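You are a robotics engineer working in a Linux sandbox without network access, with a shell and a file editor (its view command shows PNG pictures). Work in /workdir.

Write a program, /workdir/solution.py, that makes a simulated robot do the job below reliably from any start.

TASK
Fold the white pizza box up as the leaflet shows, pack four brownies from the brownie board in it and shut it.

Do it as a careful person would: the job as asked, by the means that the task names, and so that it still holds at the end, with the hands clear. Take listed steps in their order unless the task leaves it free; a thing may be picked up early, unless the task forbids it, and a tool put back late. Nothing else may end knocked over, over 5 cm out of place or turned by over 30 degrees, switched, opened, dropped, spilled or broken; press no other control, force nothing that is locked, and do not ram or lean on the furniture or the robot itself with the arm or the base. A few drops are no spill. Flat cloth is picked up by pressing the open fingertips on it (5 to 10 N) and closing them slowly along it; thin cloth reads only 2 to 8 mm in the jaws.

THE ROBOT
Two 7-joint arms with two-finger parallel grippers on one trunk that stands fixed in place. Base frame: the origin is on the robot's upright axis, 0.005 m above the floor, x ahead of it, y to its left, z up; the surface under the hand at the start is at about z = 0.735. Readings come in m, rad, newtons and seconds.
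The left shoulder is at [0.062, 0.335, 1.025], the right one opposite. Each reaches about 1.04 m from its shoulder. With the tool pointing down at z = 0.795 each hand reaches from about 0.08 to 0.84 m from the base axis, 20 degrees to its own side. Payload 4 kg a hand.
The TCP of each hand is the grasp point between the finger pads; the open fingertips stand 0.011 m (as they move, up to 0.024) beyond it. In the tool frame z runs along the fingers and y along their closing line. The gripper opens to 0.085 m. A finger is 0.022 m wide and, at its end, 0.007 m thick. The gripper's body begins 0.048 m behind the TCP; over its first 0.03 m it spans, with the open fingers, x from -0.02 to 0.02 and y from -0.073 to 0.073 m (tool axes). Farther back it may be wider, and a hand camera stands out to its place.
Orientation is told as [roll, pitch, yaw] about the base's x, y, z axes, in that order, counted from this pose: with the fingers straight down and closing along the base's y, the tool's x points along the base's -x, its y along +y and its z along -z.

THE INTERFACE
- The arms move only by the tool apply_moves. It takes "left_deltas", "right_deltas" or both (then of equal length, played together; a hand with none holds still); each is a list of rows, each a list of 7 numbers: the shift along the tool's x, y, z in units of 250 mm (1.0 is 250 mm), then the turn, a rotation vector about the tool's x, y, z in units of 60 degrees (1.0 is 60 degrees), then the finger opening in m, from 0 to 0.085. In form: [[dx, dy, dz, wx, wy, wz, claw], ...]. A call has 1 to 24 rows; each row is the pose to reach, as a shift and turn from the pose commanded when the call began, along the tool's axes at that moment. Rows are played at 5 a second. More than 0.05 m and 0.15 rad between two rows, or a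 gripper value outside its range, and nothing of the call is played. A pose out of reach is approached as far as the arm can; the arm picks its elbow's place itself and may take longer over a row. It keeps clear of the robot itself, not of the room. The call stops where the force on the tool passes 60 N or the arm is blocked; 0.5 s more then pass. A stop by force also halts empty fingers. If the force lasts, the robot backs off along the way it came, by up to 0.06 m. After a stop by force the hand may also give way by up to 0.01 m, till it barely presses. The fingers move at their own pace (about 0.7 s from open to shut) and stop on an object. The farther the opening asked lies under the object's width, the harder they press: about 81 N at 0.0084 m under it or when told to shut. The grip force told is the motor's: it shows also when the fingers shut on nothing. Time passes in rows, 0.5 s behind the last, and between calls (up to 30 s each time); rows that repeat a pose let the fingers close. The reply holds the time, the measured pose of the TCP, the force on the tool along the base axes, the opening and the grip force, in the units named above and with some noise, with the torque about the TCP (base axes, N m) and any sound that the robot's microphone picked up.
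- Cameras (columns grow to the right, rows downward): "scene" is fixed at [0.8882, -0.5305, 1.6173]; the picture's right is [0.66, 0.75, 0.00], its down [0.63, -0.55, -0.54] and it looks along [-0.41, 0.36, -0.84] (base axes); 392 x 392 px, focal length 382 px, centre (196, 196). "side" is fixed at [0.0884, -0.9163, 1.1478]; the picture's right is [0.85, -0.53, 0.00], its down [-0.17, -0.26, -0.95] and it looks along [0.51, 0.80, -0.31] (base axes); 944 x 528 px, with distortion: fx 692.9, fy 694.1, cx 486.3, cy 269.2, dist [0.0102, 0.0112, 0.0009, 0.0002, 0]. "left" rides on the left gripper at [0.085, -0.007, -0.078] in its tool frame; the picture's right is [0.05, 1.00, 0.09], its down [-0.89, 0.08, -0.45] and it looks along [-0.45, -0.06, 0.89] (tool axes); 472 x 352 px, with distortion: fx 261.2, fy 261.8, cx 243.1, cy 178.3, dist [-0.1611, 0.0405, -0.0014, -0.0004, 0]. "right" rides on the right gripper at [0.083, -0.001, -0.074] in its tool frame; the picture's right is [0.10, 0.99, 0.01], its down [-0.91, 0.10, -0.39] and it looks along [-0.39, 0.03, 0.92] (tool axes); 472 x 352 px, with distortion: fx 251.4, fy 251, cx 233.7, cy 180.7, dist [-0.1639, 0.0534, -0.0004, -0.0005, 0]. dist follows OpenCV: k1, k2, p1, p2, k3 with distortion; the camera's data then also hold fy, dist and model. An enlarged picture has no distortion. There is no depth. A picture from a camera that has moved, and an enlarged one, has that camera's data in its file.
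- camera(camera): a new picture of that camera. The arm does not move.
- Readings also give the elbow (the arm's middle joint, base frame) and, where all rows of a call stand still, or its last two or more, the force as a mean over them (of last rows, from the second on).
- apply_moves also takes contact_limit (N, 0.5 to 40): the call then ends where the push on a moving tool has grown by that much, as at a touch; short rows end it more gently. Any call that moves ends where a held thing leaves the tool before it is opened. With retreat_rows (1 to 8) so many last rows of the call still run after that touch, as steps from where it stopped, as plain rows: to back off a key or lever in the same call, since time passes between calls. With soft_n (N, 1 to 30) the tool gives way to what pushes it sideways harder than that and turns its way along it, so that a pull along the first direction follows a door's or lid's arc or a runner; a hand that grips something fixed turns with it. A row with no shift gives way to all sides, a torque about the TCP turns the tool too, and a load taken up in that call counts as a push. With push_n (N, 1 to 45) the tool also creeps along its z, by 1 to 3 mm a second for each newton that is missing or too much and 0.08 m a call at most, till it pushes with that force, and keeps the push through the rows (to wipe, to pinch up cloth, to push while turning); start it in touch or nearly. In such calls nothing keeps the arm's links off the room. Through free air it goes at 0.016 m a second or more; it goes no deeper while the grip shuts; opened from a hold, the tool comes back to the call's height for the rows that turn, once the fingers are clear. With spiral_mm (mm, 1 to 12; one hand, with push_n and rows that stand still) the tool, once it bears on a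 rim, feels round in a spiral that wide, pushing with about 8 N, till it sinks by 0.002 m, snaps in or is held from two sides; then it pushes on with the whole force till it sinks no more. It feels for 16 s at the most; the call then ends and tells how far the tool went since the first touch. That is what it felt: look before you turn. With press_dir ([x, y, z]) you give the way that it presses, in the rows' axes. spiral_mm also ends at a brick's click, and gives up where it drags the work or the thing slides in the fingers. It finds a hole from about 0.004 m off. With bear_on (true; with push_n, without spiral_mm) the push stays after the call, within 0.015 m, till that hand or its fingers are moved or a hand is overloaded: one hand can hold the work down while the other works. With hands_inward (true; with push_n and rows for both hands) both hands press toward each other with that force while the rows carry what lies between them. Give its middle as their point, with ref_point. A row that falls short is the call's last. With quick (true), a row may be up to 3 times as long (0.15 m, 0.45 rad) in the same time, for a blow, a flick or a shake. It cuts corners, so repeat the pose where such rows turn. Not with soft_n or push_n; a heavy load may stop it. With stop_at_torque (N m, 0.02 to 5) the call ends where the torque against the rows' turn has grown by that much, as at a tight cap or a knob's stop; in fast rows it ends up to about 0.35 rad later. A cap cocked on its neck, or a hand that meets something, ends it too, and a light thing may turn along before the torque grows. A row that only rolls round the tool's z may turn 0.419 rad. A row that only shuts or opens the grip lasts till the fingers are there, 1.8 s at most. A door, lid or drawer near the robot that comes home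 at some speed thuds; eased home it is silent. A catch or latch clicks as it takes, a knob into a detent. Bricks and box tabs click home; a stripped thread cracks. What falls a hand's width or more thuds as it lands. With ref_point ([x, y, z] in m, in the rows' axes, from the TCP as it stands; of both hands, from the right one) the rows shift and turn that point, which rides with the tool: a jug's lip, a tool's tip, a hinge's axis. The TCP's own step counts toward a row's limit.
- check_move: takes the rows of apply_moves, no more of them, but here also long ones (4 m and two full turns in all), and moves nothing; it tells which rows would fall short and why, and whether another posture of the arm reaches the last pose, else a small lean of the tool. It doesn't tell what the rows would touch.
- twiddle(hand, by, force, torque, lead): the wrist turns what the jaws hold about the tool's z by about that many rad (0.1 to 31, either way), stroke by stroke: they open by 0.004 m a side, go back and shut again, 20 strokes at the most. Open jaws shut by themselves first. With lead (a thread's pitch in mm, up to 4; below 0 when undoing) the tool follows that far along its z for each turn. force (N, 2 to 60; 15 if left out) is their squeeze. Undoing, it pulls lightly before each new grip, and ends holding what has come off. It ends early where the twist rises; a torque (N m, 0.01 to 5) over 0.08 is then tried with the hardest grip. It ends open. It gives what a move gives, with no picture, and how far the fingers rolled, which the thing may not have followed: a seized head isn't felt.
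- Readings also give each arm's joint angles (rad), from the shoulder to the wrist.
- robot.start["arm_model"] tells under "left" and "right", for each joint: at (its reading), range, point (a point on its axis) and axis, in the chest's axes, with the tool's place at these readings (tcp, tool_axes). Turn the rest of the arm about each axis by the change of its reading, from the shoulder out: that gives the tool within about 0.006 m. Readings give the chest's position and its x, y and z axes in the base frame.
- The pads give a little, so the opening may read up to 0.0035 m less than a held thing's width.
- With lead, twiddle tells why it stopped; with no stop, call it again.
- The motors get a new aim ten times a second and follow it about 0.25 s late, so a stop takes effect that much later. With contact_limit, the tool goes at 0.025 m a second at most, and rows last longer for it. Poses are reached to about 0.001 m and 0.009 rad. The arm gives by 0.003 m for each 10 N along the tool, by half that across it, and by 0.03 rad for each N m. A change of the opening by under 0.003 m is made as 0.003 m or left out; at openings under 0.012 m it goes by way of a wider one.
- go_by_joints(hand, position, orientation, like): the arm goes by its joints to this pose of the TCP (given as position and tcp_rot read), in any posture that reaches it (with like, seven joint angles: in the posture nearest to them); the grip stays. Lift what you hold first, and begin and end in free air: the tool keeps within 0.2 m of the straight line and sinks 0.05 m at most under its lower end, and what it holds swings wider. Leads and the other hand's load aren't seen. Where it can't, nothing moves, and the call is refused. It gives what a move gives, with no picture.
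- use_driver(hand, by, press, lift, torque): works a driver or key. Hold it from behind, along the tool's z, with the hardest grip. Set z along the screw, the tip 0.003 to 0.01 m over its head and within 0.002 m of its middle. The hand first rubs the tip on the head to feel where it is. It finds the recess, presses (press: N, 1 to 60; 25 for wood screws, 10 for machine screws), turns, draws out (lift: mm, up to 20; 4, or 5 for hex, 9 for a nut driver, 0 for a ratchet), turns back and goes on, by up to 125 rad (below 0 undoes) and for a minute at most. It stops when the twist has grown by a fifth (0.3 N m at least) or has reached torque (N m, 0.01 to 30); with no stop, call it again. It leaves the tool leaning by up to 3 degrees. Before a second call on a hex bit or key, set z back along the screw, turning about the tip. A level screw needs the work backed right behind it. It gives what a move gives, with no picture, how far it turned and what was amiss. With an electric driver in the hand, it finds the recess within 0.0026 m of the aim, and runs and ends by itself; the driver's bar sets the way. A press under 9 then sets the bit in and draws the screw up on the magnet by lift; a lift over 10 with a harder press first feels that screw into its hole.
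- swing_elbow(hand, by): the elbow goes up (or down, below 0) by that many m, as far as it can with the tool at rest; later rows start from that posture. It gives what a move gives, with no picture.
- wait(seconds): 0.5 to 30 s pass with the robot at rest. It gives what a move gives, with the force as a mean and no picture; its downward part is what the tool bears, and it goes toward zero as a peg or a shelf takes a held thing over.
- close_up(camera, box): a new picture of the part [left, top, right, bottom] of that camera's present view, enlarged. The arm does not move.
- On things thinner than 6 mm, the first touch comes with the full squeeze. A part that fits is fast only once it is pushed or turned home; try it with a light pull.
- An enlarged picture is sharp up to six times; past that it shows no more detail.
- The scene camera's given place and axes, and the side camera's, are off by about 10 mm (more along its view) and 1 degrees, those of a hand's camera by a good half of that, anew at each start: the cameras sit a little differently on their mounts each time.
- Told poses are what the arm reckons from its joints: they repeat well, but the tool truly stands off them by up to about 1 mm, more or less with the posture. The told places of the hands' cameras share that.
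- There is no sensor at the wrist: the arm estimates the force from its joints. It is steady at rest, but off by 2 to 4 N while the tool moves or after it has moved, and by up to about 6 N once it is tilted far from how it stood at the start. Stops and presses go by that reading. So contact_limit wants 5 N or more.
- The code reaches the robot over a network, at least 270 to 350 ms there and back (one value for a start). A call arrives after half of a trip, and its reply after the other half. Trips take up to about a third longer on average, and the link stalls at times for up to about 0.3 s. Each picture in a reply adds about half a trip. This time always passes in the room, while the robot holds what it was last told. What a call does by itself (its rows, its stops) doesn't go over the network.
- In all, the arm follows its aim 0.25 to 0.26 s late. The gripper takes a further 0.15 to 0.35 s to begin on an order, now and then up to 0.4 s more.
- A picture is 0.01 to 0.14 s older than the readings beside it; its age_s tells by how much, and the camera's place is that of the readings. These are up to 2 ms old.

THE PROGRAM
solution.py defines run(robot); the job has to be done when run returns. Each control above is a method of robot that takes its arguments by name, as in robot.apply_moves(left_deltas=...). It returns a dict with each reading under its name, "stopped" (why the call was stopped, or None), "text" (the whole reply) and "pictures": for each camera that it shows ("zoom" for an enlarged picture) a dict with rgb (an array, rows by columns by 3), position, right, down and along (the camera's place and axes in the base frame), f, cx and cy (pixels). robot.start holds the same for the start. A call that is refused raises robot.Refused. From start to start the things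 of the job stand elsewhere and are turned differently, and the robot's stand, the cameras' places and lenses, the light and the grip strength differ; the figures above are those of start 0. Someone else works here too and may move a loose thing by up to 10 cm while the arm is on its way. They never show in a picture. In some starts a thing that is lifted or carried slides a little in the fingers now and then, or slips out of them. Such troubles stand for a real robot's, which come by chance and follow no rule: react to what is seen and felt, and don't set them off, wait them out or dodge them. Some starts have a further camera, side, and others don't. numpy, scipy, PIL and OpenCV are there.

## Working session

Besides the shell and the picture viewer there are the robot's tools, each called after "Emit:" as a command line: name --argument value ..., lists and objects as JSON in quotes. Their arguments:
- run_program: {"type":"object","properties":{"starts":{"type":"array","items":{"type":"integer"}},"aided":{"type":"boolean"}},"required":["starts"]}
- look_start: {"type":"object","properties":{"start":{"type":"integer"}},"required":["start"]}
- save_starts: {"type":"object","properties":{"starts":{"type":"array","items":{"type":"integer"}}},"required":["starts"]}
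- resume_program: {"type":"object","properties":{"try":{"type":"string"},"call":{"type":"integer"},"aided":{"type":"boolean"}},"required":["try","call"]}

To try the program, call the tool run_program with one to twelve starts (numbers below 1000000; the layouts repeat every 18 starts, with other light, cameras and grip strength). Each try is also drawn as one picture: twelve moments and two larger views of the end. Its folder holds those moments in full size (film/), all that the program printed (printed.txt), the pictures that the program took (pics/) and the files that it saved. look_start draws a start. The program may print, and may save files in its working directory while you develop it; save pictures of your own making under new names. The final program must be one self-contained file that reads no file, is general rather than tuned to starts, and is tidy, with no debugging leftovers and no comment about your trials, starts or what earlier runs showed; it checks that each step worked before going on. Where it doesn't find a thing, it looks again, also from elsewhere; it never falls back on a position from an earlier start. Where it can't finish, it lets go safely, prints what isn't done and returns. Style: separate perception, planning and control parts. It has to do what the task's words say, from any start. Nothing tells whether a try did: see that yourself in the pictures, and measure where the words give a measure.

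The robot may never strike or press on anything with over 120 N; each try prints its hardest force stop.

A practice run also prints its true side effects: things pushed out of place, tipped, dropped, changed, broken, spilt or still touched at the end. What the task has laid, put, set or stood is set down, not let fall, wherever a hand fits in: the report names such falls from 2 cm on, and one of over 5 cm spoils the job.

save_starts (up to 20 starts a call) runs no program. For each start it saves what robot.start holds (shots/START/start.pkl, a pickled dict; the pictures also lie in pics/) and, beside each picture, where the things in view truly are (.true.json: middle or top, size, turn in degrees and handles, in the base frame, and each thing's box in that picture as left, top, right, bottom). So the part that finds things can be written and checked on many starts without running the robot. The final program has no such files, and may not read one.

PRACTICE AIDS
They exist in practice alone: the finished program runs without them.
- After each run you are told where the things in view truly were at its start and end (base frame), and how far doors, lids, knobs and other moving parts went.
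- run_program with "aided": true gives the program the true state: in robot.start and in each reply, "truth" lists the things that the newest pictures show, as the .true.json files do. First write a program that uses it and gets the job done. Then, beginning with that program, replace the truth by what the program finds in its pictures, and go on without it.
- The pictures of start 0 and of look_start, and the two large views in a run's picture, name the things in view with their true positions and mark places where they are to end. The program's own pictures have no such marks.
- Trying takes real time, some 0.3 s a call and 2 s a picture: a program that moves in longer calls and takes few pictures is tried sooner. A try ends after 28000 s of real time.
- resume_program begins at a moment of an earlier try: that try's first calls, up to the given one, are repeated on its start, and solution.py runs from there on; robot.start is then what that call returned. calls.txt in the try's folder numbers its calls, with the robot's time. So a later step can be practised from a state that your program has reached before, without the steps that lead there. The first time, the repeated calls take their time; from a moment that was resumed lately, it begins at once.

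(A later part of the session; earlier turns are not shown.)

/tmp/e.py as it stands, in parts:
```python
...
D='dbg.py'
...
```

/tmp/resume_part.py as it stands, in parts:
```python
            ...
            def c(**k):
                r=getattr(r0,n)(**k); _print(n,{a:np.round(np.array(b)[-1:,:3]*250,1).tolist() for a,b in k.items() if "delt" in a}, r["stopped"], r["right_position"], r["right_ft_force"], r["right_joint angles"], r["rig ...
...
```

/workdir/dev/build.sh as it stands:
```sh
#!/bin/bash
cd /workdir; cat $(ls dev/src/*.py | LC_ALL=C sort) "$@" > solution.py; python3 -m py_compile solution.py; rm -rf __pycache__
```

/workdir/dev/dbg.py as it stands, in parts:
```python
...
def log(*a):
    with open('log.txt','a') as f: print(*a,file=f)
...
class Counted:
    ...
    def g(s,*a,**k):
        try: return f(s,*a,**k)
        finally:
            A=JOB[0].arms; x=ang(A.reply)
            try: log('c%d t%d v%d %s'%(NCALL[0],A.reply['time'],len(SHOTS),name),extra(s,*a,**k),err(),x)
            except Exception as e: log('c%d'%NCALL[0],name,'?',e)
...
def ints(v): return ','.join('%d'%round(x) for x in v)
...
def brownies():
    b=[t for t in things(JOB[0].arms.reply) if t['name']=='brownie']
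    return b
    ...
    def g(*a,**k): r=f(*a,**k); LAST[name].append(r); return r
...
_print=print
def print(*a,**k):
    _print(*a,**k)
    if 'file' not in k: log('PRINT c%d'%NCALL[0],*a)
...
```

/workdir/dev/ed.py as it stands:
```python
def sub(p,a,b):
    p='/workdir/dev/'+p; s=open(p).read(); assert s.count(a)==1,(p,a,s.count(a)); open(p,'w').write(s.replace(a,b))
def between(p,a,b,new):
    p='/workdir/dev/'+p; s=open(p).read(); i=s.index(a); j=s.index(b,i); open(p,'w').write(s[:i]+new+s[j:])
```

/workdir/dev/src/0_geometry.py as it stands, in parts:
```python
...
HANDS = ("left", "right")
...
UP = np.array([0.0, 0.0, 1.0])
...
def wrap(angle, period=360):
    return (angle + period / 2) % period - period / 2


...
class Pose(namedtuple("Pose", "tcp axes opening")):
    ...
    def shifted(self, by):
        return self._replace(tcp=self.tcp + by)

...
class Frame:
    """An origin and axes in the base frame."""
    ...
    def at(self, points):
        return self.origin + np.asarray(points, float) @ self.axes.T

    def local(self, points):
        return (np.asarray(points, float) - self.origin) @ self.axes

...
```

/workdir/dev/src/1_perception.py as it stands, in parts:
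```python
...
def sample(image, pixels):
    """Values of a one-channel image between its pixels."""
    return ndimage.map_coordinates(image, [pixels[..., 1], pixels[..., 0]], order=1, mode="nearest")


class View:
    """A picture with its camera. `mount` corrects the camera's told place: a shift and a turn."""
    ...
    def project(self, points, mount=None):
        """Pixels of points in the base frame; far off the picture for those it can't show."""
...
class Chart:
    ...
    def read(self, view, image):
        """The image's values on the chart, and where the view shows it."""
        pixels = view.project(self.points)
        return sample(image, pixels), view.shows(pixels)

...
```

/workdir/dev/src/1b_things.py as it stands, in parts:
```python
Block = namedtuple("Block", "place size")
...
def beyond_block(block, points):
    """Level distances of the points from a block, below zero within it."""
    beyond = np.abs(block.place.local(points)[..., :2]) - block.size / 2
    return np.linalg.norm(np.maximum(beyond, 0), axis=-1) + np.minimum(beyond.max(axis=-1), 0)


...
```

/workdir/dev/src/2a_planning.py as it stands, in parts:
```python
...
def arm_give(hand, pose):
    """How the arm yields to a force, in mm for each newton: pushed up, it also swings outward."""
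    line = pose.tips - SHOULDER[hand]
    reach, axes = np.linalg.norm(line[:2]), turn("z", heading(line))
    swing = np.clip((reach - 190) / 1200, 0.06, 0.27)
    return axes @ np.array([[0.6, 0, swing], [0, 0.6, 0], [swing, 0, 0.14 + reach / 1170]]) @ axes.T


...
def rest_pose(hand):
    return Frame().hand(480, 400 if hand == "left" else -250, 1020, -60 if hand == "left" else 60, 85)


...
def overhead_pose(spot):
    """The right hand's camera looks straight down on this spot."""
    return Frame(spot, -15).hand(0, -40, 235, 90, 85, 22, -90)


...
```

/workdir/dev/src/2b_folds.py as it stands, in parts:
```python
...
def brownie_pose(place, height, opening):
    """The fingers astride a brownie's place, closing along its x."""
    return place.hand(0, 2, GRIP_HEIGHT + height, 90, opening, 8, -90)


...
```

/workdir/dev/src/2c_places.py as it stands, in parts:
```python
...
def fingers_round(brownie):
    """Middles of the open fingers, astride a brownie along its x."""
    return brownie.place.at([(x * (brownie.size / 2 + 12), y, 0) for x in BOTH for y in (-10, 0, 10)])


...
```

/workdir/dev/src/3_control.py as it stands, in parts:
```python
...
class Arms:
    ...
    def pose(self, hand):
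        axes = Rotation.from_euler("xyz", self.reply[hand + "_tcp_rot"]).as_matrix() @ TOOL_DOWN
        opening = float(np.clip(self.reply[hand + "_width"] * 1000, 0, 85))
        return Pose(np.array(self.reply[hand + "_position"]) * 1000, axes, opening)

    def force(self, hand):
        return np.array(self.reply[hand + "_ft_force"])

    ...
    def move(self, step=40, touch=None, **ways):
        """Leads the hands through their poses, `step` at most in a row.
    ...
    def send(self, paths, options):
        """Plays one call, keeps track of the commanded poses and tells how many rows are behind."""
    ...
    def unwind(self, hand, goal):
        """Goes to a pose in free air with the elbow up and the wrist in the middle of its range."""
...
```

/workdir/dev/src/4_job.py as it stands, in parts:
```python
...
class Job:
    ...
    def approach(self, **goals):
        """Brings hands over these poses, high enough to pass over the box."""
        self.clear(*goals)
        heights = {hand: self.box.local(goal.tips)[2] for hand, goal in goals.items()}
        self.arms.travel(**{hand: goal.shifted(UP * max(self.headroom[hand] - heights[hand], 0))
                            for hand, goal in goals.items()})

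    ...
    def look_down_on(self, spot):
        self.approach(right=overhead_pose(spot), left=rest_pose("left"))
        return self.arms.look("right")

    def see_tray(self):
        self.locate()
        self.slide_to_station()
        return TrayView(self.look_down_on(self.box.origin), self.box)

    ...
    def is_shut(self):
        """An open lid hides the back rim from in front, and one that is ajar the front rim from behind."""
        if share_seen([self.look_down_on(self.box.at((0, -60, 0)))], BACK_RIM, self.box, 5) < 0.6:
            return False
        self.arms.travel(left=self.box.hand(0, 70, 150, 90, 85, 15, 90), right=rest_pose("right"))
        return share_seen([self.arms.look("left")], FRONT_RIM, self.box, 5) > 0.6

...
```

View /workdir/pics/m.png

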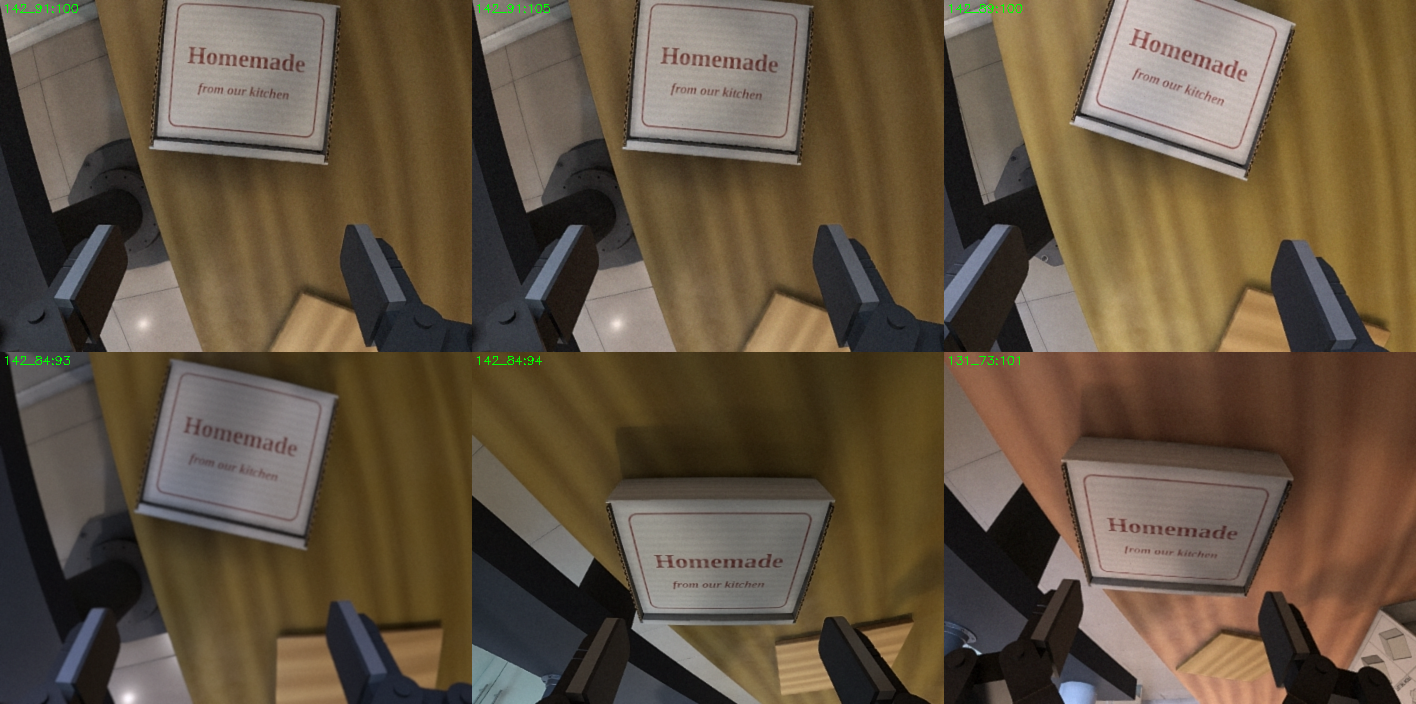

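```bash
cd /workdir && python3 - <<'E'
exec(open('dev/ed.py').read())
sub('src/4_job.py','self.look_down_on(self.box.at((0, -60, 0)))','self.look_down_on(self.box.origin)')
E
cat > dev/takes.py <<'E'
import sys,re,glob
for r in sys.argv[1:]:
  for f in sorted(glob.glob('/workdir/runs/%s_start*/log.txt'%r)):
    o=[];ev=''
    for l in open(f):
        if 'left the tool' in l and o is not None: ev+='!'
        if 'close_in' in l: ev=''
        m=re.search(r'take sq(\S+)',l)
        if m: o.append('| %s%s'%(m.group(1),ev)); ev=''
        m=re.search(r' lift (\S+) g(\S+?)\(.*s(\S+)/',l)
        if m: o.append('%s%s g%s'%(ev,'SLIP'+m.group(1) if float(m.group(1))>2.5 else 'ok' if float(m.group(1))<0.6 else 'ok'+m.group(1),m.group(2))); ev=''
        if 'has left the fingers' in l: o.append('LOST')
    print(f.split('/')[3],*o)
E
python3 dev/takes.py 131 142; cat dev/run_x.py; cat dev/src/2c_places.py | sed -n '/def grip_raise/,$p'; ls dev
```

```text
131_start72 | 3.4 ok g2.1 | 3.6 ok g2.4 | 3.2 ok g2.4 | 3.4 ok g1.6
131_start73 | 2.7 ok g1.0 | 2.7 ok g1.3 | 2.9 ok g1.0 | 3.1 ok g1.1
131_start74 | 3.5! ok g1.5 | 2.3 ok1.0 g0.9 | 2.6 ok g0.8 | 3.3 ok g0.0
131_start75 | 3.6 ok g1.2 | 3.4 ok g1.7 | 3.4 ok g1.4 | 3.6 ok g1.0
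131_start76 | 4.3 ok g0.8 | 2.9! ok g0.6 | 3.8! ok g0.8 | 4.3 ok g1.4
131_start77 | 3.6 ok g1.2 | 3.3 ok g1.5 | 3.3 ok g0.9 | 3.3 ok g1.8
131_start78 | 3.3 ok g1.3 | 4.2 ok g2.8 | 3.4 ok g2.2 | 3.4 ok g1.5
131_start79 | 2.4 ok g2.4 | 2.6 ok g2.6 | 2.6 ok g2.4 | 2.4 ok g2.1
131_start80 | 3.4 ok g1.1 | 2.3 SLIP11.0 g16.6 | 4.8 ok g1.7 | 5.5 ok g2.0 | 5.5 ok g2.3
131_start81
131_start82 | 2.6 ok g1.1 | 3.7 ok g1.9 | 3.7 ok g1.6 | 5.3 ok g3.1
131_start83 | 2.8 ok g5.6 | 2.6 ok g4.7 | 2.6 ok g4.6 | 2.6 ok g4.1
142_start84 | 3.5 ok g1.4 | 2.8 ok g1.3 | 2.8 ok g1.8 | 2.8 ok g1.3
142_start85 | 2.3 ok g2.5 | 2.2 ok g2.6 | 2.2 ok g2.6 | 2.2 ok g2.8
142_start86 | 3.5 ok g1.1 | 3.5 ok g1.4 | 3.5 ok g0.6 | 3.1 ok g2.0
142_start87 | 2.6 !SLIP11.5 g3.2 | 3.4 !SLIP10.0 g2.9 | 5.3 ok1.0 g0.4 | 5.0 !SLIP4.0 g2.9 | 5.8 ok g0.9 | 5.8 ok g1.0 | 5.8 ok g1.2
142_start88 | 4.0 ok g1.4 | 3.2 ok g0.6 | 3.2 ok g0.3 | 3.2 ok g0.8
142_start89 | 3.5 ok g1.3 | 3.1 !SLIP3.0 g1.8 | 3.9 ok1.0 g1.1 | 3.9 ok1.0 g0.9 | 3.9 ok1.5 g1.0
142_start90 | 2.8 ok g1.7 | 2.8 ok g1.5 | 2.8 ok g1.8 | 2.8 ok g1.4
142_start91 | 2.4 ok g3.3 | 3.0 ok g4.1 | 2.7 ok g3.6 | 2.7 ok g3.2
142_start92 | 3.7 !SLIP10.5 g2.0 | 4.1 SLIP3.0 g3.5 | 4.1! SLIP9.5 g1.4 | 6.1 ok g1.5 | 5.7! ok g0.6 | 6.9! SLIP4.5 g1.7 | 7.6! SLIP5.0 g2.4 | 11.1 ok g0.9 | 11.9 ok g3.7
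142_start93 | 3.5 ok g5.4 | 2.7 ok g3.3 | 2.7 ok g3.2 | 2.8 ok g3.4
142_start94 | 3.6 SLIP5.0 g2.5 | 4.3 ok2.0 g0.4 | 3.6 ok2.0 g1.7 | 4.3 ok1.5 g0.9 | 4.3 ok1.5 g0.8
142_start95 | 3.4 !SLIP10.0 g1.8 | 4.2 !SLIP11.0 g2.3 | 5.0! SLIP10.0 g2.0 | 5.7 !SLIP10.0 g1.6 | 10.4! ok g1.8 | 10.4 ok g0.8 | 8.2! ok1.0 g1.0 | 9.6! ok g1.3

import collections,time
def run(robot):
    j=JOB[0]=Job(robot); A=j.arms
    B=[np.array(t['centre'])*1000 for t in brownies()]; size0=brownies()[0]['size'][0]*1000
    j.box=Frame((500,100,B[0][2]-24))
    def near(p): return min(brownies(),key=lambda t:np.linalg.norm(np.array(t['centre'])*1000-p))
    def plc(t,y): return Frame([*np.array(t['centre'][:2])*1000,t['foot_top_z'][0]*1000],y+wrap(t['yaw']-y,90))
    def wid(pl):
        r=robot.camera(camera='right'); A.reply=dict(A.reply,truth=r.get('truth')); v=View('right',r['pictures']['right'],A.mounts['right'],{h:A.pose(h) for h in HANDS}); xs=np.arange(-30,30.1,0.2)
        g=np.mean([sample(v.rgb[...,0]-0.8*v.rgb[...,2],v.project(pl.at([(x,y,24) for x in xs]))) for y in range(8,19)],0)
        d=np.gradient(ndimage.gaussian_filter1d(g,2))
        return xs[215+np.argmax(d[215:])]-xs[np.argmin(d[:85])]
    axes=[]
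    for k in (0,1):
        for p in B:
            y=wrap(near(p)['yaw']+60,90)-60+90*k; pl=plc(near(p),y)
            if min(beyond_block(Block(plc(near(o),0),size0),fingers_round(Block(pl,size0+8))).min() for o in B if o is not p)>5: axes.append([p,y,None])
    A.move(right=[A.commanded['right']]); A.unwind('right',rest_pose('right'))
    P=lambda q,h=0:brownie_pose(pl,h,size-q)
    def S(p):
        A.send({'right':[p]},{}); T['left']+=bool(A.reply['stopped'])
        return '%.0f:%.0f'%(10*(size-A.pose('right').opening),10*A.reply['right_grip_force'])+'!'*bool(A.reply['stopped'])
    R={n:collections.Counter() for n in PATS}; D={n:[] for n in PATS}; names=itertools.cycle(PATS); ax=itertools.cycle(axes); fresh=True; t0=time.time()
    for block in range(BLOCKS):
        if fresh:
            a=next(ax); j.approach(right=overhead_pose(a[0])); r=robot.camera(camera='right'); A.reply=dict(A.reply,truth=r.get('truth'))
            pl=plc(near(a[0]),a[1]); size=size0; j.approach(right=P(-22,45)); A.move(12,right=[P(-22)]*3); s1=wid(pl)
            if a[2] is None: a[2]=s1
            size=size0+min(s1-a[2]+0.2,0); fresh=False
        name=next(names); T=R[name]; h,qs=PATS[name]; e=[]
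        for k in range(4):
            r=0.2*np.sin(block*4+k); A.move(12,right=[P(-4+r,h)]); e.append('>'.join(S(P(q+r,h)) for q in qs)); T['n']+=1
            T['q']+=size-A.pose('right').opening; T['g']+=min(A.reply['right_grip_force'],6)
        A.move(4,right=[P(qs[-1]+r,h+8)]*12); sl=pl.origin[2]+8-plc(near(pl.origin),0).origin[2]; T['slip']+=int(sl>2.5)
        A.move(4,right=[P(qs[-1]+r,h)]*2+[P(-22,h)]*2+[P(-22)]*2); pl=plc(near(pl.origin),a[1]); a[0][:2]=pl.origin[:2]; s=wid(pl)
        log(name,*e,'sl%.1f [%.1f]'%(sl,s-s1),int(time.time()-t0))
        if s<s1-0.9: D[name].append(round(float(s1-s),1)); fresh=True
    for n,T in R.items(): _print(n,T['n'],'q%.1f g%.1f'%(T['q']/T['n'],T['g']/T['n']),'left',T['left'],'slip',T['slip'],D[n])
def grip_raise(table, brownie):
    """A brownie that lies at the board's foot is taken so much higher up that the fingers clear the board."""
    level = table.chart.height + BOARD_HEIGHT
    return level - brownie.place.origin[2] if beyond_block(table.board, fingers_round(brownie)).min() < 9 else 0.0


def best_grasp(table, box, brownies, others):
    """The brownie to take next, its place turned so that the fingers have most room on its x."""
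    def merit(brownie):
        place, fingers = brownie.place, fingers_round(brownie)
        rooms = [beyond_block(other, fingers).min() for other in others if apart(other.place, place, 0) > 10]
        rooms += [20, np.abs(beyond_block(tray_block(box), fingers)).min(),
                  margin(table, "right", [brownie_pose(place, height, 70) for height in (45, 70)])]
        turned = abs(wrap(place.yaw - box.yaw))
        if over_tray(box, place.origin):
            return min(rooms) - 10 * max(turned - 50, 0)
        return min(rooms) - grip_raise(table, brownie) / 2 - turned / 30 - 8 * over_tray(box, place.at((0, 50, 0)))

    return max((Block(place.sub(0, 0, yaw=by), size) for place, size in brownies for by in range(0, 360, 90)), key=merit)
build.sh
dbg.py
ed.py
last.sh
lg.py
lib0.py
lib1.py
load.py
mont.py
pt.py
pts.py
resume.py
run_a.py
run_b.py
run_x.py
show.py
src
sum.py
surveys.pkl
t1.py
t_bd.py
t_blank.py
t_board.py
t_br.py
t_charts.py
t_col.py
t_ear.py
t_gap.py
t_lid.py
t_plan.py
t_table.py
tables.pkl
takes.py
```

```bash
cd /workdir && grep -l twiddle runs/*/calls.txt | head; ls runs | wc -l; ls; for f in $(grep -l twiddle runs/*/calls.txt | head -4); do echo $f; cut -c1-400 $(dirname $f)/printed.txt | head -20; done; cat runs/141_start*/printed.txt; head -5 runs/141_start76/log.txt
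```

```text
runs/082_start2/calls.txt
238
dev
pics
runs
shots
solution.py
start0
runs/082_start2/calls.txt
q3 2.4 F1.1 [-18 -18 t0 s48] q4 3.6 F0.7 [-18 -18 t0 s48] q5 4.4 F1.2 [-18 -18 t0 s48] q6 5.7 F0.7 [-14 -18 t0 s48] q7 6.4 F0.9 [-11 -18 t0 s48] q8 8.0 F1.4 [-1 -6 t13 s48]
q3 2.8 F1.0 [-8 -18 t0 s48] q4 3.6 F1.0 [-4 -18 t0 s48] q5 4.4 F1.1 [-4 -18 t0 s48] q6 5.2 F1.5 [-2 -18 t0 s48] q7 6.4 F1.1 [0 0 t0 s48] q8 7.2 F1.1 [-8 -18 t0 s48]
-0.1 3 sq29.6 68.4 1020.5 ['fingers rolled: 0.0', 'strokes: 0', 'stopped: the grip shut on nothing']
{'name': 'brownie', 'centre': [0.503, -0.205, 0.761], 'size': [0.048, 0.048, 0.026], 'yaw': -26.0, 'tilt': 0, 'foot_top_z': [0.747, 0.774]}
-0.3 2 sq22.4 0.1 1028.6 ['fingers rolled: -0.297', 'strokes: 1']
{'name': 'brownie', 'centre': [0.504, -0.206, 0.761], 'size': [0.048, 0.048, 0.026], 'yaw': -9.0, 'tilt': 0, 'foot_top_z': [0.747, 0.774]}
-4 3 sq23.6 51.7 1039.5 ['fingers rolled: 0.0', 'strokes: 0', 'stopped: the grip shut on nothing']
{'name': 'brownie', 'centre': [0.538, -0.075, 0.761], 'size': [0.048, 0.048, 0.026], 'yaw': -102.0, 'tilt': 0, 'foot_top_z': [0.747, 0.774]}
small 100 q3.2 g1.7 left 3 slip 2 [1.4, 1.0, 1.4]
near 100 q1.5 g0.9 left 3 slip 6 []
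smallH 100 q3.4 g1.6 left 2 slip 0 [1.0, 1.2]
nearH 100 q1.6 g1.0 left 0 slip 2 []
small 100 q3.7 g1.2 left 5 slip 2 [2.6, 2.4, 2.0]
near 100 q1.5 g0.8 left 0 slip 9 []
smallH 100 q3.6 g1.1 left 3 slip 2 [2.6, 1.8, 2.0]
nearH 100 q1.5 g0.7 left 0 slip 10 []
small 100 q3.2 g1.1 left 4 slip 0 [1.0]
near 100 q1.2 g0.7 left 0 slip 11 [1.0]
smallH 100 q3.3 g1.0 left 2 slip 0 [1.2]
nearH 100 q1.2 g0.7 left 0 slip 13 []
small 100 q3.4 g0.9 left 4 slip 4 []
near 100 q2.1 g0.3 left 0 slip 24 []
smallH 100 q3.2 g0.7 left 0 slip 2 []
nearH 100 q2.3 g0.1 left 0 slip 25 []
small 1:5>43:13 11:11>38:4 11:14>34:1! 13:0>13:1 sl8.0 [1.6] 32
near -5:0>27:0 -3:0>-5:1 -3:6>27:1 -3:0>27:2 sl8.0 [1.8] 50
smallH 6:0>34:6 6:0>34:10 6:2>34:10 1:1>29:12 sl0.0 [1.2] 74
nearH -5:0>27:0 -5:1>27:0 -5:2>27:2 -5:7>27:1 sl8.0 [1.6] 91
small 6:1>34:5 6:1>34:10 1:2>34:9 11:1>38:10 sl0.0 [1.6] 114
```

```bash
cd /workdir && cat dev/src/0_geometry.py; grep -n "LIFT" dev/src/*.py | head; sed -n '/^def brownie_pose/,/^PACKING_WORK/p' dev/src/2b_folds.py
```

```text
"""Fold the pizza box as the leaflet shows, pack four brownies in it and shut it.

Lengths are in mm and angles in degrees. The box's frame lies on the table under the
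middle of its floor, with y toward the lid, x toward the right side wall and z up.
"""
import contextlib
import copy
import itertools
import re
from collections import namedtuple
from functools import partial

import cv2
import numpy as np
from scipy import ndimage
from scipy.optimize import least_squares
from scipy.spatial.distance import cdist
from scipy.spatial.transform import Rotation

# ------------------------------------------------------------------------- geometry

HANDS = ("left", "right")
OTHER = {"left": "right", "right": "left"}
BOTH = (-1, 1)
TOOL_DOWN = np.diag([-1.0, 1.0, -1.0])
UP = np.array([0.0, 0.0, 1.0])


def cosd(angle):
    return np.cos(np.radians(angle))


def sind(angle):
    return np.sin(np.radians(angle))


def wrap(angle, period=360):
    return (angle + period / 2) % period - period / 2


def heading(vector):
    return np.degrees(np.arctan2(vector[..., 1], vector[..., 0]))


def turn(axis, angle):
    """Matrix of a turn about the axis "x", "y" or "z"."""
    i, j = {"x": (1, 2), "y": (2, 0), "z": (0, 1)}[axis]
    matrix = np.eye(3)
    matrix[i, i] = matrix[j, j] = cosd(angle)
    matrix[j, i] = sind(angle)
    matrix[i, j] = -matrix[j, i]
    return matrix


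def tip_reach(opening):
    """How far the fingertips stand beyond the TCP at this opening."""
    return np.sqrt(57.15 ** 2 - (opening / 2 - 4.9) ** 2) - 32.5


class Pose(namedtuple("Pose", "tcp axes opening")):
    """Place, axes and finger opening of a hand."""

    @property
    def tips(self):
        return self.tcp + self.axes[:, 2] * tip_reach(self.opening)

    def shifted(self, by):
        return self._replace(tcp=self.tcp + by)

    def opened(self, opening):
        return self._replace(opening=opening)

    def spheres(self, body=True):
        """Middles and radii of spheres that cover the fingers, and the rest of the hand."""
        half, tip = self.opening / 2, tip_reach(self.opening)
        finger = [(half + 5, tip - 8, 14), (half + 8, tip - 28, 16), (half + 20, tip - 52, 24), (48, -66, 27)]
        local = [(0, side * y, z, r) for y, z, r in finger for side in (-1, 1)]
        if body:
            local += [(0, 0, -z, 52) for z in range(95, 330, 45)] + [(85, 0, -78, 32), (55, 0, -140, 48)]
        local = np.array(local, float)
        return self.tcp + local[:, :3] @ self.axes.T, local[:, 3]


class Frame:
    """An origin and axes in the base frame."""

    def __init__(self, origin=(0, 0, 0), yaw=0.0, axes=None):
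        self.origin = np.array(origin, float)
        self.axes = turn("z", yaw) if axes is None else axes

    @property
    def yaw(self):
        return heading(self.axes[:, 0])

    def at(self, points):
        return self.origin + np.asarray(points, float) @ self.axes.T

    def local(self, points):
        return (np.asarray(points, float) - self.origin) @ self.axes

    def sub(self, x, y, z=0.0, yaw=0.0, axes=None):
        return Frame(self.at((x, y, z)), axes=self.axes @ (turn("z", yaw) if axes is None else axes))

    def hand(self, x, y, z, camera, opening=0.0, lean=0.0, toward=0.0, pad=None):
        """Pose with the fingertips at x, y, z and the hand's camera on the heading `camera`.

        The wrist leans by `lean` to the heading `toward`. With `pad`, the point is the
        pad's edge of the finger on that heading instead of the middle between the fingers.
        """
        axes = self.axes @ turn("z", toward) @ turn("y", lean) @ turn("z", camera - toward + 180) @ TOOL_DOWN
        offset = np.array([0.0, 0.0, tip_reach(opening)])
        if pad is not None:
            offset[1] = np.sign(axes[:, 1] @ self.axes @ (cosd(pad), sind(pad), 0)) * opening / 2
        return Pose(self.at((x, y, z)) - axes @ offset, axes, opening)


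def apart(one, other, radius=150):
    """How far two places of one thing differ, with their turn counted at this radius."""
    shift = np.linalg.norm((one.origin - other.origin)[:2])
    return shift + radius * np.radians(abs(wrap(one.yaw - other.yaw)))


class Failure(Exception):
    """A step could not be done."""


# The blank: creases and panels.
CARD = 3.0
SIDE_X, END_Y, EAR_Y, WING_X = 86.5, 76.5, 73.2, 81.7
SIDE, WALL, INNER_WALL, LID, FLAP = 43.5, 43.0, 47.5, 141.8, 35.7
RIM = 45.0

# Cut edges of the blank's right half, from the front to the back.
FRONT_CUT = [(0, -167.8), (29, -167.8), (31, -170.7), (63, -170.7), (65, -167.8), (81, -167.8), (84, -130)]
SIDE_CUT = [(90, -129.4), (118, -129.4), (128, -109), (128, -75), (130, -74),
            (130, 74), (128, 75), (128, 104), (118, 124.2), (95, 124.2)]
LID_CUT = [(95, 131), (100.5, 135.6), (117.2, 163.6), (117.2, 243), (83, 256.8), (83, 263),
           (77.5, 263), (65.7, 298.2), (0, 298.2)]

# Cut edges of the lid's flaps, out from their creases and along them.
WING_OUTLINE = np.array([(18.8, 16.1), (35.5, 44.1), (35.5, 123.5), (1.3, 137.3)])
FLAP_OUTLINE = np.array([(1.7, -77.5), (36.9, -65.7), (36.9, 0), (36.9, 65.7), (1.7, 77.5)])


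def outward(side):
    return 90 - 90 * side


def front_frame(box):
    """On the front wall's crease, with x pointing outward."""
    return box.sub(0, -END_Y, yaw=-90)


def on_inner_wall(wall, bend, along, back=1.5):
    """A point on the inner wall's back, with the front wall at one angle and the inner wall bent by another."""
    angle = wall + bend
    return (WALL * cosd(wall) + along * cosd(angle) + back * sind(angle),
            1.5 + WALL * sind(wall) + along * sind(angle) - back * cosd(angle))


def lid_frame(box, wall, slope):
    """On the lid's crease, with z up the lid and y out of its back; both angles count from lying flat."""
    return box.sub(0, END_Y + WALL * cosd(wall), 1.5 + WALL * sind(wall), axes=turn("x", slope - 90))


def mirrored_outline(corners):
    half = np.array([(x, y, 0) for x, y in corners], float)
    half = np.vstack([np.linspace(a, b, int(np.linalg.norm(b - a) // 20) + 2)[1:] for a, b in zip(half, half[1:])])
    return np.vstack([half, half[::-1] * (-1, 1, 1)])


BLANK_OUTLINE = mirrored_outline(FRONT_CUT + SIDE_CUT + LID_CUT)
TRAY_OUTLINE = mirrored_outline([(0, -79), (90, -79), (90, 120)] + LID_CUT)


# The other things, with the range of their sides.
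BROWNIE_HEIGHT, BROWNIE_SIZES = 26.0, (41, 54)
BOARD_HEIGHT, BOARD_SIZES = 12.0, (176, 226)
STAND_HEIGHT = 280.0
PAD_GIVE = 0.5
dev/src/2b_folds.py:251:GRIP_HEIGHT, LIFT = 4.0, 10.0
dev/src/2b_folds.py:263:        return pose.shifted(UP * (max(box.origin[2], *tops) + LIFT + GRIP_HEIGHT - pose.tips[2]))
dev/src/2b_folds.py:265:    goal = brownie_pose(box.sub(*berth), LIFT, start.opening)
dev/src/4_job.py:335:        self.arms.move(5, right=[brownie_pose(place, LIFT, opening)] * 20)
def brownie_pose(place, height, opening):
    """The fingers astride a brownie's place, closing along its x."""
    return place.hand(0, 2, GRIP_HEIGHT + height, 90, opening, 8, -90)


def carrying_way(start, box, berth, obstacles):
    """To above the berth, just high enough over the table and the obstacles, given as blocks with their heights."""
    def lifted(pose):
        tops = [block.place.origin[2] + height - max(beyond_block(block, pose.tips) - 50, 0) for block, height in obstacles]
        return pose.shifted(UP * (max(box.origin[2], *tops) + LIFT + GRIP_HEIGHT - pose.tips[2]))

    goal = brownie_pose(box.sub(*berth), LIFT, start.opening)
    return [lifted(pose) for pose in [start] + divided(start, free_way("right", start, goal), 15)]


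def laying_strokes(box, berth, opening):
    place = box.sub(*berth, CARD)
    return [Stroke([brownie_pose(place, height, opening) for height in (RIM, 12)], 20),
            Stroke([brownie_pose(place, 0.5, opening)], 5)]


def shutting_turns(box):
    """Strokes of both hands in turn: the left backs the back wall and leads the lid, the right tucks its flap in."""
    ajar = 156

    def front(y, z, lean):
        return box.hand(0, y - 7 * cosd(lean), z - 7 * sind(lean), 0, 0, lean, -90)

    def back(y, z, lean):
        return box.hand(0, y + 7 * cosd(lean), z - 7 * sind(lean), 0, 0, lean, 90)

    def astride_hinge(slope, away=0):
        return box.hand(0, 79 + away, 35 + away / 2, 0, 65, 189 - slope, 90, pad=90)

    def on_lid(opening, lean):
        return box.hand(0, 24.5, 70.5, 0, opening, lean, 90, pad=-90)

    def on_flap(slope, bend, gap=1.5):
        angle = slope + bend
        return front(END_Y + 1.5 + LID * cosd(slope) + 24 * cosd(angle) + gap * sind(angle),
                     WALL + 1.5 + LID * sind(slope) + 24 * sind(angle) - gap * cosd(angle), 27)

    return [("left", Stroke([back(250, 220, 0), back(230, 44, 3)])),
            ("right", Stroke([front(-100, 90, 45), front(-100, 32, 50), front(-79, 32, 50)])),
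            # The wall comes up before the lid comes over, or the wings would catch on the ears.
            ("left", Stroke([back(171, 44, 14), back(132, 46, 22), back(110, 48, 28), back(90, 56, 30), back(70, 59, 30)], 8)),
            ("left", Stroke([back(63, 54.5, 22), on_lid(0, 20)], 6)),
            ("left", Stroke([on_lid(opening, 20) for opening in range(5, 86, 5)] + [on_lid(85, 20)] * 2
                            + [on_lid(opening, 33) for opening in (85, 80, 75, 70)] + [astride_hinge(ajar)] * 3)),
            ("right", Stroke([front(-125, 36, 50), front(-125, 115, 30), on_flap(ajar, 48, 20)], 20)),
            ("right", Stroke([on_flap(ajar, bend) for bend in (48, 62, 76, 90, 104, 117)], 4)),
            ("right", Stroke([on_flap(162, 117), on_flap(167, 115)], 4)),
            ("left", Stroke([astride_hinge(174)], 3)),
            ("right", Stroke([front(-75, 58, 30), front(-75, 85, 30), front(-42, 85, 30)], 15)),
            ("right", Stroke([front(-42, 45, 30)], 5)),
            ("left", Stroke([astride_hinge(174, 25)], 15)),
            ("right", Stroke([front(-42, 110, 30), front(-100, 130, 45)]))]
```

```bash
cd /workdir && cat > dev/run_y.py <<'E'

import collections,time
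def run(robot):
    j=JOB[0]=Job(robot); A=j.arms
    B=[np.array(t['centre'])*1000 for t in brownies()]; size0=brownies()[0]['size'][0]*1000
    j.box=Frame((500,100,B[0][2]-24))
    def near(p): return min(brownies(),key=lambda t:np.linalg.norm(np.array(t['centre'])*1000-p))
    def plc(t,y): return Frame([*np.array(t['centre'][:2])*1000,t['foot_top_z'][0]*1000],y+wrap(t['yaw']-y,90))
    def wid(pl):
        r=robot.camera(camera='right'); A.reply=dict(A.reply,truth=r.get('truth')); v=View('right',r['pictures']['right'],A.mounts['right'],{h:A.pose(h) for h in HANDS}); xs=np.arange(-30,30.1,0.2)
        g=np.mean([sample(v.rgb[...,0]-0.8*v.rgb[...,2],v.project(pl.at([(x,y,24) for x in xs]))) for y in range(8,19)],0)
        d=np.gradient(ndimage.gaussian_filter1d(g,2))
        return xs[215+np.argmax(d[215:])]-xs[np.argmin(d[:85])]
    axes=[]
    for k in (0,1):
        for p in B:
            y=wrap(near(p)['yaw']+60,90)-60+90*k; pl=plc(near(p),y)
            if min(beyond_block(Block(plc(near(o),0),size0),fingers_round(Block(pl,size0+8))).min() for o in B if o is not p)>5: axes.append([p,y,None])
    A.move(right=[A.commanded['right']]); A.unwind('right',rest_pose('right'))
    def P(q,h=0,F=0):
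        p=brownie_pose(pl,h,size-q)
        return p.shifted(-arm_give('right',p)@UP*F)
    def rd(): return '%.0f:%.0f'%(10*(size-A.pose('right').opening),10*A.reply['right_grip_force'])+'!'*bool(A.reply['stopped'])
    def S(p):
        A.send({'right':[p]},{}); T['left']+=bool(A.reply['stopped'])
        return rd()
    R={n:collections.Counter() for n in PATS}; D={n:[] for n in PATS}; names=itertools.cycle(PATS); ax=itertools.cycle(axes); fresh=True; t0=time.time()
    for block in range(BLOCKS):
        if fresh:
            a=next(ax); j.approach(right=overhead_pose(a[0])); r=robot.camera(camera='right'); A.reply=dict(A.reply,truth=r.get('truth'))
            pl=plc(near(a[0]),a[1]); size=size0; j.approach(right=P(-22,45)); A.move(12,right=[P(-22)]*3); s1=wid(pl)
            if a[2] is None: a[2]=s1
            size=size0+min(s1-a[2]+0.2,0); fresh=False
        name=next(names); T=R[name]; F,qs=PATS[name]; e=[]; h=-4 if F else 0
        for k in range(REPS):
            r=0.2*np.sin(block*4+k); A.move(12,right=[P(-4+r,h)]); o=[S(P(qs[0]+r,h))]
            for q0,q in zip(qs,qs[1:]):
                if F: A.move(8,right=[P(q0+r,h,F)]); o.append('(%s)'%ints(A.force('right')))
                o.append(S(P(q+r,h,F)))
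                if F: A.move(RATE,right=[P(q+r,h+0.5)]); o.append(rd())
            e.append('>'.join(o)); T['n']+=1
            T['q']+=size-A.pose('right').opening; T['g']+=min(A.reply['right_grip_force'],6)
        A.move(4,right=[P(qs[-1]+r,h+8)]*12); sl=pl.origin[2]+8-plc(near(pl.origin),0).origin[2]; T['slip']+=int(sl>2.5)
        A.move(4,right=[P(qs[-1]+r,h+0.5)]*2+[P(-22,h+0.5)]*2+[P(-22)]*2); pl=plc(near(pl.origin),a[1]); a[0][:2]=pl.origin[:2]; s=wid(pl)
        log(name,*e,'sl%.1f [%.1f]'%(sl,s-s1),int(time.time()-t0))
        if s<s1-0.9: D[name].append(round(float(s1-s),1)); fresh=True
    for n,T in R.items(): _print(n,T['n'],'q%.1f g%.1f'%(T['q']/T['n'],T['g']/T['n']),'left',T['left'],'slip',T['slip'],D[n])
E
cat > /tmp/p.py <<'E'

PATS={'b15':(15,(1,4.2,7.4)),'b30':(30,(1,4.2,7.4)),'b42':(42,(1,4.2,7.4))}; BLOCKS=9; REPS=2; RATE=3
E
dev/build.sh dev/dbg.py /tmp/p.py dev/run_y.py
```

```text
(no output)
```

Emit:
run_program --starts '[92]' --aided true

```text
start 92: the program ran to its end; ended at 399 s after 215 calls; force stops 1, the hardest at 64 N; side effects: brownie broken; brownie broken; brownie broken; the hand isn't clear of brownie; picture: runs/144_start92/film.png
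truly, at the start (base frame, m): white pizza box middle [0.477, 0.198, 0.736], turned -92.0 degrees; brownie middle [0.445, -0.04, 0.761], turned -142.0 degrees; white pizza box inside top [0.479, 0.198, 0.737], turned -92.0 degrees; brownie middle [0.418, -0.147, 0.761], turned 60.0 degrees; brownie middle [0.503, -0.207, 0.761], turned -26.0 degrees; brownie middle [0.539, -0.077, 0.761], turned -102.0 degrees; white pizza box back wall middle [0.575, 0.194, 0.736], turned to -0.0 degrees (shut 90.0, open 0.0); white pizza box left side middle [0.481, 0.306, 0.736], turned to 0.0 degrees (shut 90.0, open 0.0); white pizza box left back ear middle [0.579, 0.302, 0.736], turned to 0.0 degrees (shut 90.0, open 0.0); white pizza box front wall middle [0.379, 0.202, 0.736], turned to -0.0 degrees (shut 90.0, open 0.0); white pizza box right side middle [0.473, 0.09, 0.736], turned to 0.0 degrees (shut 90.0, open 0.0); white pizza box wall top middle [0.354, 0.203, 0.736], turned to -0.0 degrees (shut 90.0, open 0.0); white pizza box left front ear middle [0.381, 0.31, 0.736], turned to -0.0 degrees (shut 90.0, open 0.0); white pizza box right back ear middle [0.57, 0.086, 0.736], turned to 0.0 degrees (shut 90.0, open 0.0); white pizza box inner wall middle [0.329, 0.204, 0.736], turned to 0.0 degrees (shut 90.0, open 0.0); white pizza box lid middle [0.668, 0.191, 0.736], turned to 0.0 degrees (shut 90.0, open 0.0)
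truly, at the end (base frame, m): white pizza box middle [0.477, 0.198, 0.736], turned -92.0 degrees; brownie middle [0.481, -0.122, 0.761], turned 64.0 degrees; white pizza box inside top [0.479, 0.198, 0.737], turned -92.0 degrees; brownie middle [0.511, -0.202, 0.761], turned -25.0 degrees; brownie middle [0.552, -0.072, 0.761], turned -98.0 degrees; brownie middle [0.455, -0.044, 0.761], turned -137.0 degrees; brownie board middle [0.49, -0.126, 0.741], turned 72.0 degrees; white pizza box right side middle [0.473, 0.09, 0.736], turned to 0.0 degrees (shut 90.0, open 0.0); white pizza box right back ear middle [0.57, 0.086, 0.736], turned to 0.0 degrees (shut 90.0, open 0.0); white pizza box right front ear middle [0.372, 0.094, 0.736], turned to -0.0 degrees (shut 90.0, open 0.0); white pizza box back wall middle [0.575, 0.194, 0.736], turned to -0.0 degrees (shut 90.0, open 0.0); white pizza box left side middle [0.481, 0.306, 0.736], turned to 0.0 degrees (shut 90.0, open 0.0); white pizza box left back ear middle [0.579, 0.302, 0.736], turned to 0.0 degrees (shut 90.0, open 0.0); white pizza box front wall middle [0.379, 0.202, 0.736], turned to -0.0 degrees (shut 90.0, open 0.0); box leaflet middle [0.759, -0.16, 0.867], turned -87.0 degrees; white pizza box right lid wing middle [0.667, 0.092, 0.736], turned to 0.0 degrees (shut 90.0, open 0.0)
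truly, parts that move: white pizza box back wall turns from 90 (shut) to 0 (open) degrees: -0 at the start, -0 to -0 on the way, -0 at the end; white pizza box left side turns from 90 (shut) to 0 (open) degrees: 0 at the start, 0 to 0 on the way, 0 at the end; white pizza box left back ear turns from 90 (shut) to 0 (open) degrees: 0 at the start, 0 to 0 on the way, 0 at the end; white pizza box front wall turns from 90 (shut) to 0 (open) degrees: -0 at the start, -0 to -0 on the way, -0 at the end; white pizza box right side turns from 90 (shut) to 0 (open) degrees: 0 at the start, 0 to 0 on the way, 0 at the end; white pizza box wall top turns from 90 (shut) to 0 (open) degrees: -0 at the start, -0 to -0 on the way, -0 at the end; white pizza box left front ear turns from 90 (shut) to 0 (open) degrees: -0 at the start, -0 to -0 on the way, -0 at the end; white pizza box right back ear turns from 90 (shut) to 0 (open) degrees: 0 at the start, 0 to 0 on the way, 0 at the end
b15 6 q7.9 g2.6 left 0 slip 0 []
b30 6 q8.9 g2.1 left 1 slip 1 [3.6, 3.0, 3.6]
b42 6 q9.1 g1.8 left 6 slip 3 [4.8, 3.2, 3.0]
```

```bash
cd /workdir && cat runs/144_start92/log.txt
```

```text
b15 4:21>(2,-3,17)>24:136>51:23>(2,-2,18)>67:0>82:36 8:6>(-1,-1,19)>67:56>70:37>(-1,-2,21)>70:38>70:37 sl2.0 [-0.2] 55
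b30 8:3>(1,-3,34)>35:142>51:37>(3,-3,32)>70:70>86:11 0:2>(2,-3,33)>35:140>51:21>(1,-3,32)>51:91>94:3 sl2.0 [-3.6] 115
b42 4:5>(-1,2,46)>74:5!>43:12>(-3,-2,55)>109:10!>74:3 8:8>(0,-1,47)>43:11!>39:25>(-5,-3,56)>70:4!>70:0 sl8.0 [-4.8] 167
b15 8:9>(0,-3,19)>55:215>39:16>(0,-2,18)>24:34>86:19 8:6>(0,-2,20)>47:49>55:17>(-1,-2,22)>74:91>86:24 sl2.0 [-0.4] 229
b30 4:3>(-2,2,34)>51:80>63:18>(-1,-1,34)>117:279>86:18 4:8>(0,0,31)>39:97>55:20>(1,0,32)>86:16!>74:61 sl3.0 [-3.0] 284
b42 24:12!>(5,-1,40)>31:107>59:30>(1,-6,43)>86:105>102:39 8:17>(2,-2,43)>47:118>63:39>(0,-3,43)>67:154>94:13 sl4.0 [-3.2] 361
b15 8:17>(0,-3,21)>31:148>67:21>(2,-4,20)>63:37>67:17 8:16>(3,-4,21)>63:256>51:25>(0,-2,20)>70:80>82:22 sl2.0 [-0.6] 426
b30 8:3>(-1,-4,34)>51:77>55:24>(0,-2,35)>82:71>94:24 4:12>(2,-3,32)>47:74>59:5>(3,-1,33)>82:83>102:10 sl2.0 [-3.6] 489
b42 20:9!>(2,-4,47)>47:112>67:11>(2,-4,44)>82:103>102:21 8:1>(1,-2,46)>31:123>63:15>(1,-4,46)>-74:91>106:29 sl3.0 [-3.0] 565
```

```bash
cd /workdir && python3 - <<'E'
s=open('dev/run_y.py').read()
a=s.index("        name=next(names)"); b=s.index("        log(name,*e")
s=s[:a]+'''        name=next(names); T=R[name]; mode,qs=PATS[name]; e=[]; h=0
        for k in range(REPS):
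            r=0.2*np.sin(block*4+k)
            if mode=='n':
                A.move(12,right=[P(-4+r,h)]); o=[S(P(q+r,h)) for q in qs]
            else:
                A.move(12,right=[P(-6,h)]*3+[P(-6,25)]); c=plc(near(pl.origin),a[1]); pl=c.sub(mode*(-1)**k,0); A.move(right=[P(qs[-1]+r,25)]); f0=A.force('right')
                A.move(RATE,right=[P(qs[-1]+r,13)]); o=[rd(),'(%s)'%ints(A.force('right')-f0)]; A.move(5,right=[P(qs[-1]+r,0)]); o+=[rd(),ints(pl.local(plc(near(pl.origin),0).origin))]
            e.append('>'.join(o)); T['n']+=1
            T['q']+=size-A.pose('right').opening; T['g']+=min(A.reply['right_grip_force'],16)
        A.move(4,right=[P(qs[-1]+r,h+8)]*12); sl=pl.origin[2]+8-plc(near(pl.origin),0).origin[2]; T['slip']+=int(sl>2.5)
        A.move(4,right=[P(qs[-1]+r,h+0.5)]*2+[P(-22,h+0.5)]*2+[P(-22)]*2); pl=plc(near(pl.origin),a[1]); a[0][:2]=pl.origin[:2]; s=wid(pl)
'''+s[b:]
open('dev/run_y.py','w').write(s)
E
cat > /tmp/p.py <<'E'

PATS={'w4':(0,(4,)),'w6':(0,(6,)),'w8':(0,(8,)),'w4o':(1,(4,)),'w6o':(1,(6,)),'w8o':(1,(8,))}; BLOCKS=12; REPS=2; RATE=2
E
dev/build.sh dev/dbg.py /tmp/p.py dev/run_y.py
```

```text
(no output)
```

Emit:
run_program --starts '[92]' --aided true

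```text
start 92: the program ran to its end; ended at 335 s after 176 calls; force stops 0; side effects: brownie broken; brownie broken; brownie broken; brownie broken; treat board is still touched; brownie is still touched; picture: runs/145_start92/film.png
truly, at the start (base frame, m): white pizza box middle [0.477, 0.198, 0.736], turned -92.0 degrees; brownie middle [0.445, -0.04, 0.761], turned -142.0 degrees; white pizza box inside top [0.479, 0.198, 0.737], turned -92.0 degrees; brownie middle [0.418, -0.147, 0.761], turned 60.0 degrees; brownie middle [0.503, -0.207, 0.761], turned -26.0 degrees; brownie middle [0.539, -0.077, 0.761], turned -102.0 degrees; white pizza box back wall middle [0.575, 0.194, 0.736], turned to -0.0 degrees (shut 90.0, open 0.0); white pizza box left side middle [0.481, 0.306, 0.736], turned to 0.0 degrees (shut 90.0, open 0.0); white pizza box left back ear middle [0.579, 0.302, 0.736], turned to 0.0 degrees (shut 90.0, open 0.0); white pizza box front wall middle [0.379, 0.202, 0.736], turned to -0.0 degrees (shut 90.0, open 0.0); white pizza box right side middle [0.473, 0.09, 0.736], turned to 0.0 degrees (shut 90.0, open 0.0); white pizza box wall top middle [0.354, 0.203, 0.736], turned to -0.0 degrees (shut 90.0, open 0.0); white pizza box left front ear middle [0.381, 0.31, 0.736], turned to -0.0 degrees (shut 90.0, open 0.0); white pizza box right back ear middle [0.57, 0.086, 0.736], turned to 0.0 degrees (shut 90.0, open 0.0); white pizza box inner wall middle [0.329, 0.204, 0.736], turned to 0.0 degrees (shut 90.0, open 0.0); white pizza box lid middle [0.668, 0.191, 0.736], turned to 0.0 degrees (shut 90.0, open 0.0)
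truly, at the end (base frame, m): white pizza box middle [0.477, 0.198, 0.736], turned -92.0 degrees; brownie middle [0.52, -0.176, 0.753], turned -40.0 degrees; white pizza box inside top [0.479, 0.198, 0.737], turned -92.0 degrees; brownie middle [0.482, -0.033, 0.752], turned -138.0 degrees; brownie middle [0.588, -0.064, 0.758], turned -113.0 degrees; brownie middle [0.445, -0.125, 0.754], turned 50.0 degrees; brownie board middle [0.507, -0.115, 0.741], turned 54.0 degrees; white pizza box right side middle [0.473, 0.09, 0.736], turned to 0.0 degrees (shut 90.0, open 0.0); white pizza box right back ear middle [0.57, 0.086, 0.736], turned to 0.0 degrees (shut 90.0, open 0.0); white pizza box right front ear middle [0.372, 0.094, 0.736], turned to -0.0 degrees (shut 90.0, open 0.0); white pizza box right lid wing middle [0.667, 0.092, 0.736], turned to 0.0 degrees (shut 90.0, open 0.0); white pizza box back wall middle [0.575, 0.194, 0.736], turned to -0.0 degrees (shut 90.0, open 0.0); white pizza box front wall middle [0.379, 0.202, 0.736], turned to -0.0 degrees (shut 90.0, open 0.0); white pizza box left side middle [0.481, 0.306, 0.736], turned to 0.0 degrees (shut 90.0, open 0.0); white pizza box wall top middle [0.354, 0.203, 0.736], turned to -0.0 degrees (shut 90.0, open 0.0); white pizza box left back ear middle [0.579, 0.302, 0.736], turned to 0.0 degrees (shut 90.0, open 0.0)
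truly, parts that move: white pizza box back wall turns from 90 (shut) to 0 (open) degrees: -0 at the start, -0 to -0 on the way, -0 at the end; white pizza box left side turns from 90 (shut) to 0 (open) degrees: 0 at the start, 0 to 0 on the way, 0 at the end; white pizza box left back ear turns from 90 (shut) to 0 (open) degrees: 0 at the start, 0 to 0 on the way, 0 at the end; white pizza box front wall turns from 90 (shut) to 0 (open) degrees: -0 at the start, -0 to -0 on the way, -0 at the end; white pizza box right side turns from 90 (shut) to 0 (open) degrees: 0 at the start, 0 to 0 on the way, 0 at the end; white pizza box wall top turns from 90 (shut) to 0 (open) degrees: -0 at the start, -0 to -0 on the way, -0 at the end; white pizza box left front ear turns from 90 (shut) to 0 (open) degrees: -0 at the start, -0 to -0 on the way, -0 at the end; white pizza box right back ear turns from 90 (shut) to 0 (open) degrees: 0 at the start, 0 to 0 on the way, 0 at the end
w4 4 q0.7 g6.2 left 0 slip 2 [2.8]
w6 4 q4.7 g8.7 left 0 slip 2 [2.6]
w8 4 q6.8 g7.9 left 0 slip 2 [3.8]
w4o 4 q2.8 g7.6 left 0 slip 2 [1.8]
w6o 4 q4.8 g11.2 left 0 slip 2 []
w8o 4 q6.7 g7.5 left 0 slip 2 []
```

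```bash
cd /workdir && cat runs/145_start92/log.txt
```

```text
w4 28:61>(0,-2,9)>51:21>3,3,0 35:20>(-1,-1,7)>-70:33>-11,1,-8 sl15.0 [-2.8] 33
w6 59:9>(-1,1,8)>55:33>0,1,-8 51:3>(0,-2,6)>59:72>1,0,-2 sl10.0 [-2.6] 69
w8 78:13>(-2,0,12)>70:51>5,1,-6 70:17>(-1,0,8)>-27:148>1,0,-3 sl11.0 [-3.8] 111
w4o 35:59>(-2,-3,8)>16:154>-3,2,-5 35:15>(-1,0,6)>39:1>6,2,0 sl8.0 [-1.8] 147
w6o 51:27>(1,1,12)>39:103>0,0,-3 51:77>(-3,-1,10)>47:104>5,1,-2 sl9.0 [1.6] 189
w8o 82:11>(-1,2,11)>70:71>-1,0,-2 78:14>(0,-2,12)>63:102>2,-1,-2 sl9.0 [-0.6] 219
w4 35:8>(0,-2,7)>24:106>0,0,-1 31:8>(-1,0,6)>24:90>0,0,-2 sl9.0 [2.8] 250
w6 59:3>(-1,1,8)>43:83>1,-1,-2 51:10>(0,-2,6)>31:168>4,-1,-2 sl9.0 [-0.8] 281
w8 78:2>(0,-2,8)>63:63>1,0,-2 74:6>(0,-1,7)>168:55>10,1,-2 sl10.0 [-0.8] 311
w4o 31:16>(2,1,4)>39:46>1,-1,-2 39:1>(0,-2,5)>16:103>2,0,-2 sl10.0 [1.6] 339
w6o 55:7>(1,-3,4)>55:81>0,-1,-2 55:7>(1,1,5)>51:215>5,-1,-2 sl10.0 [-0.6] 369
w8o 78:1>(1,-1,5)>67:54>-1,0,-2 82:12>(1,-2,9)>70:75>0,0,-2 sl10.0 [2.4] 397
```

```bash
cd /workdir && cat > /tmp/p.py <<'E'

PATS={'oneB':('n',(1.7,4.6)),'two0':('n',(-0.4,2.6,5.6)),'big':('n',(2.7,5.7)),'two':('n',(1,4,7))}; BLOCKS=48; REPS=3; RATE=2
E
dev/build.sh dev/dbg.py /tmp/p.py dev/run_y.py
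```

```text
(no output)
```

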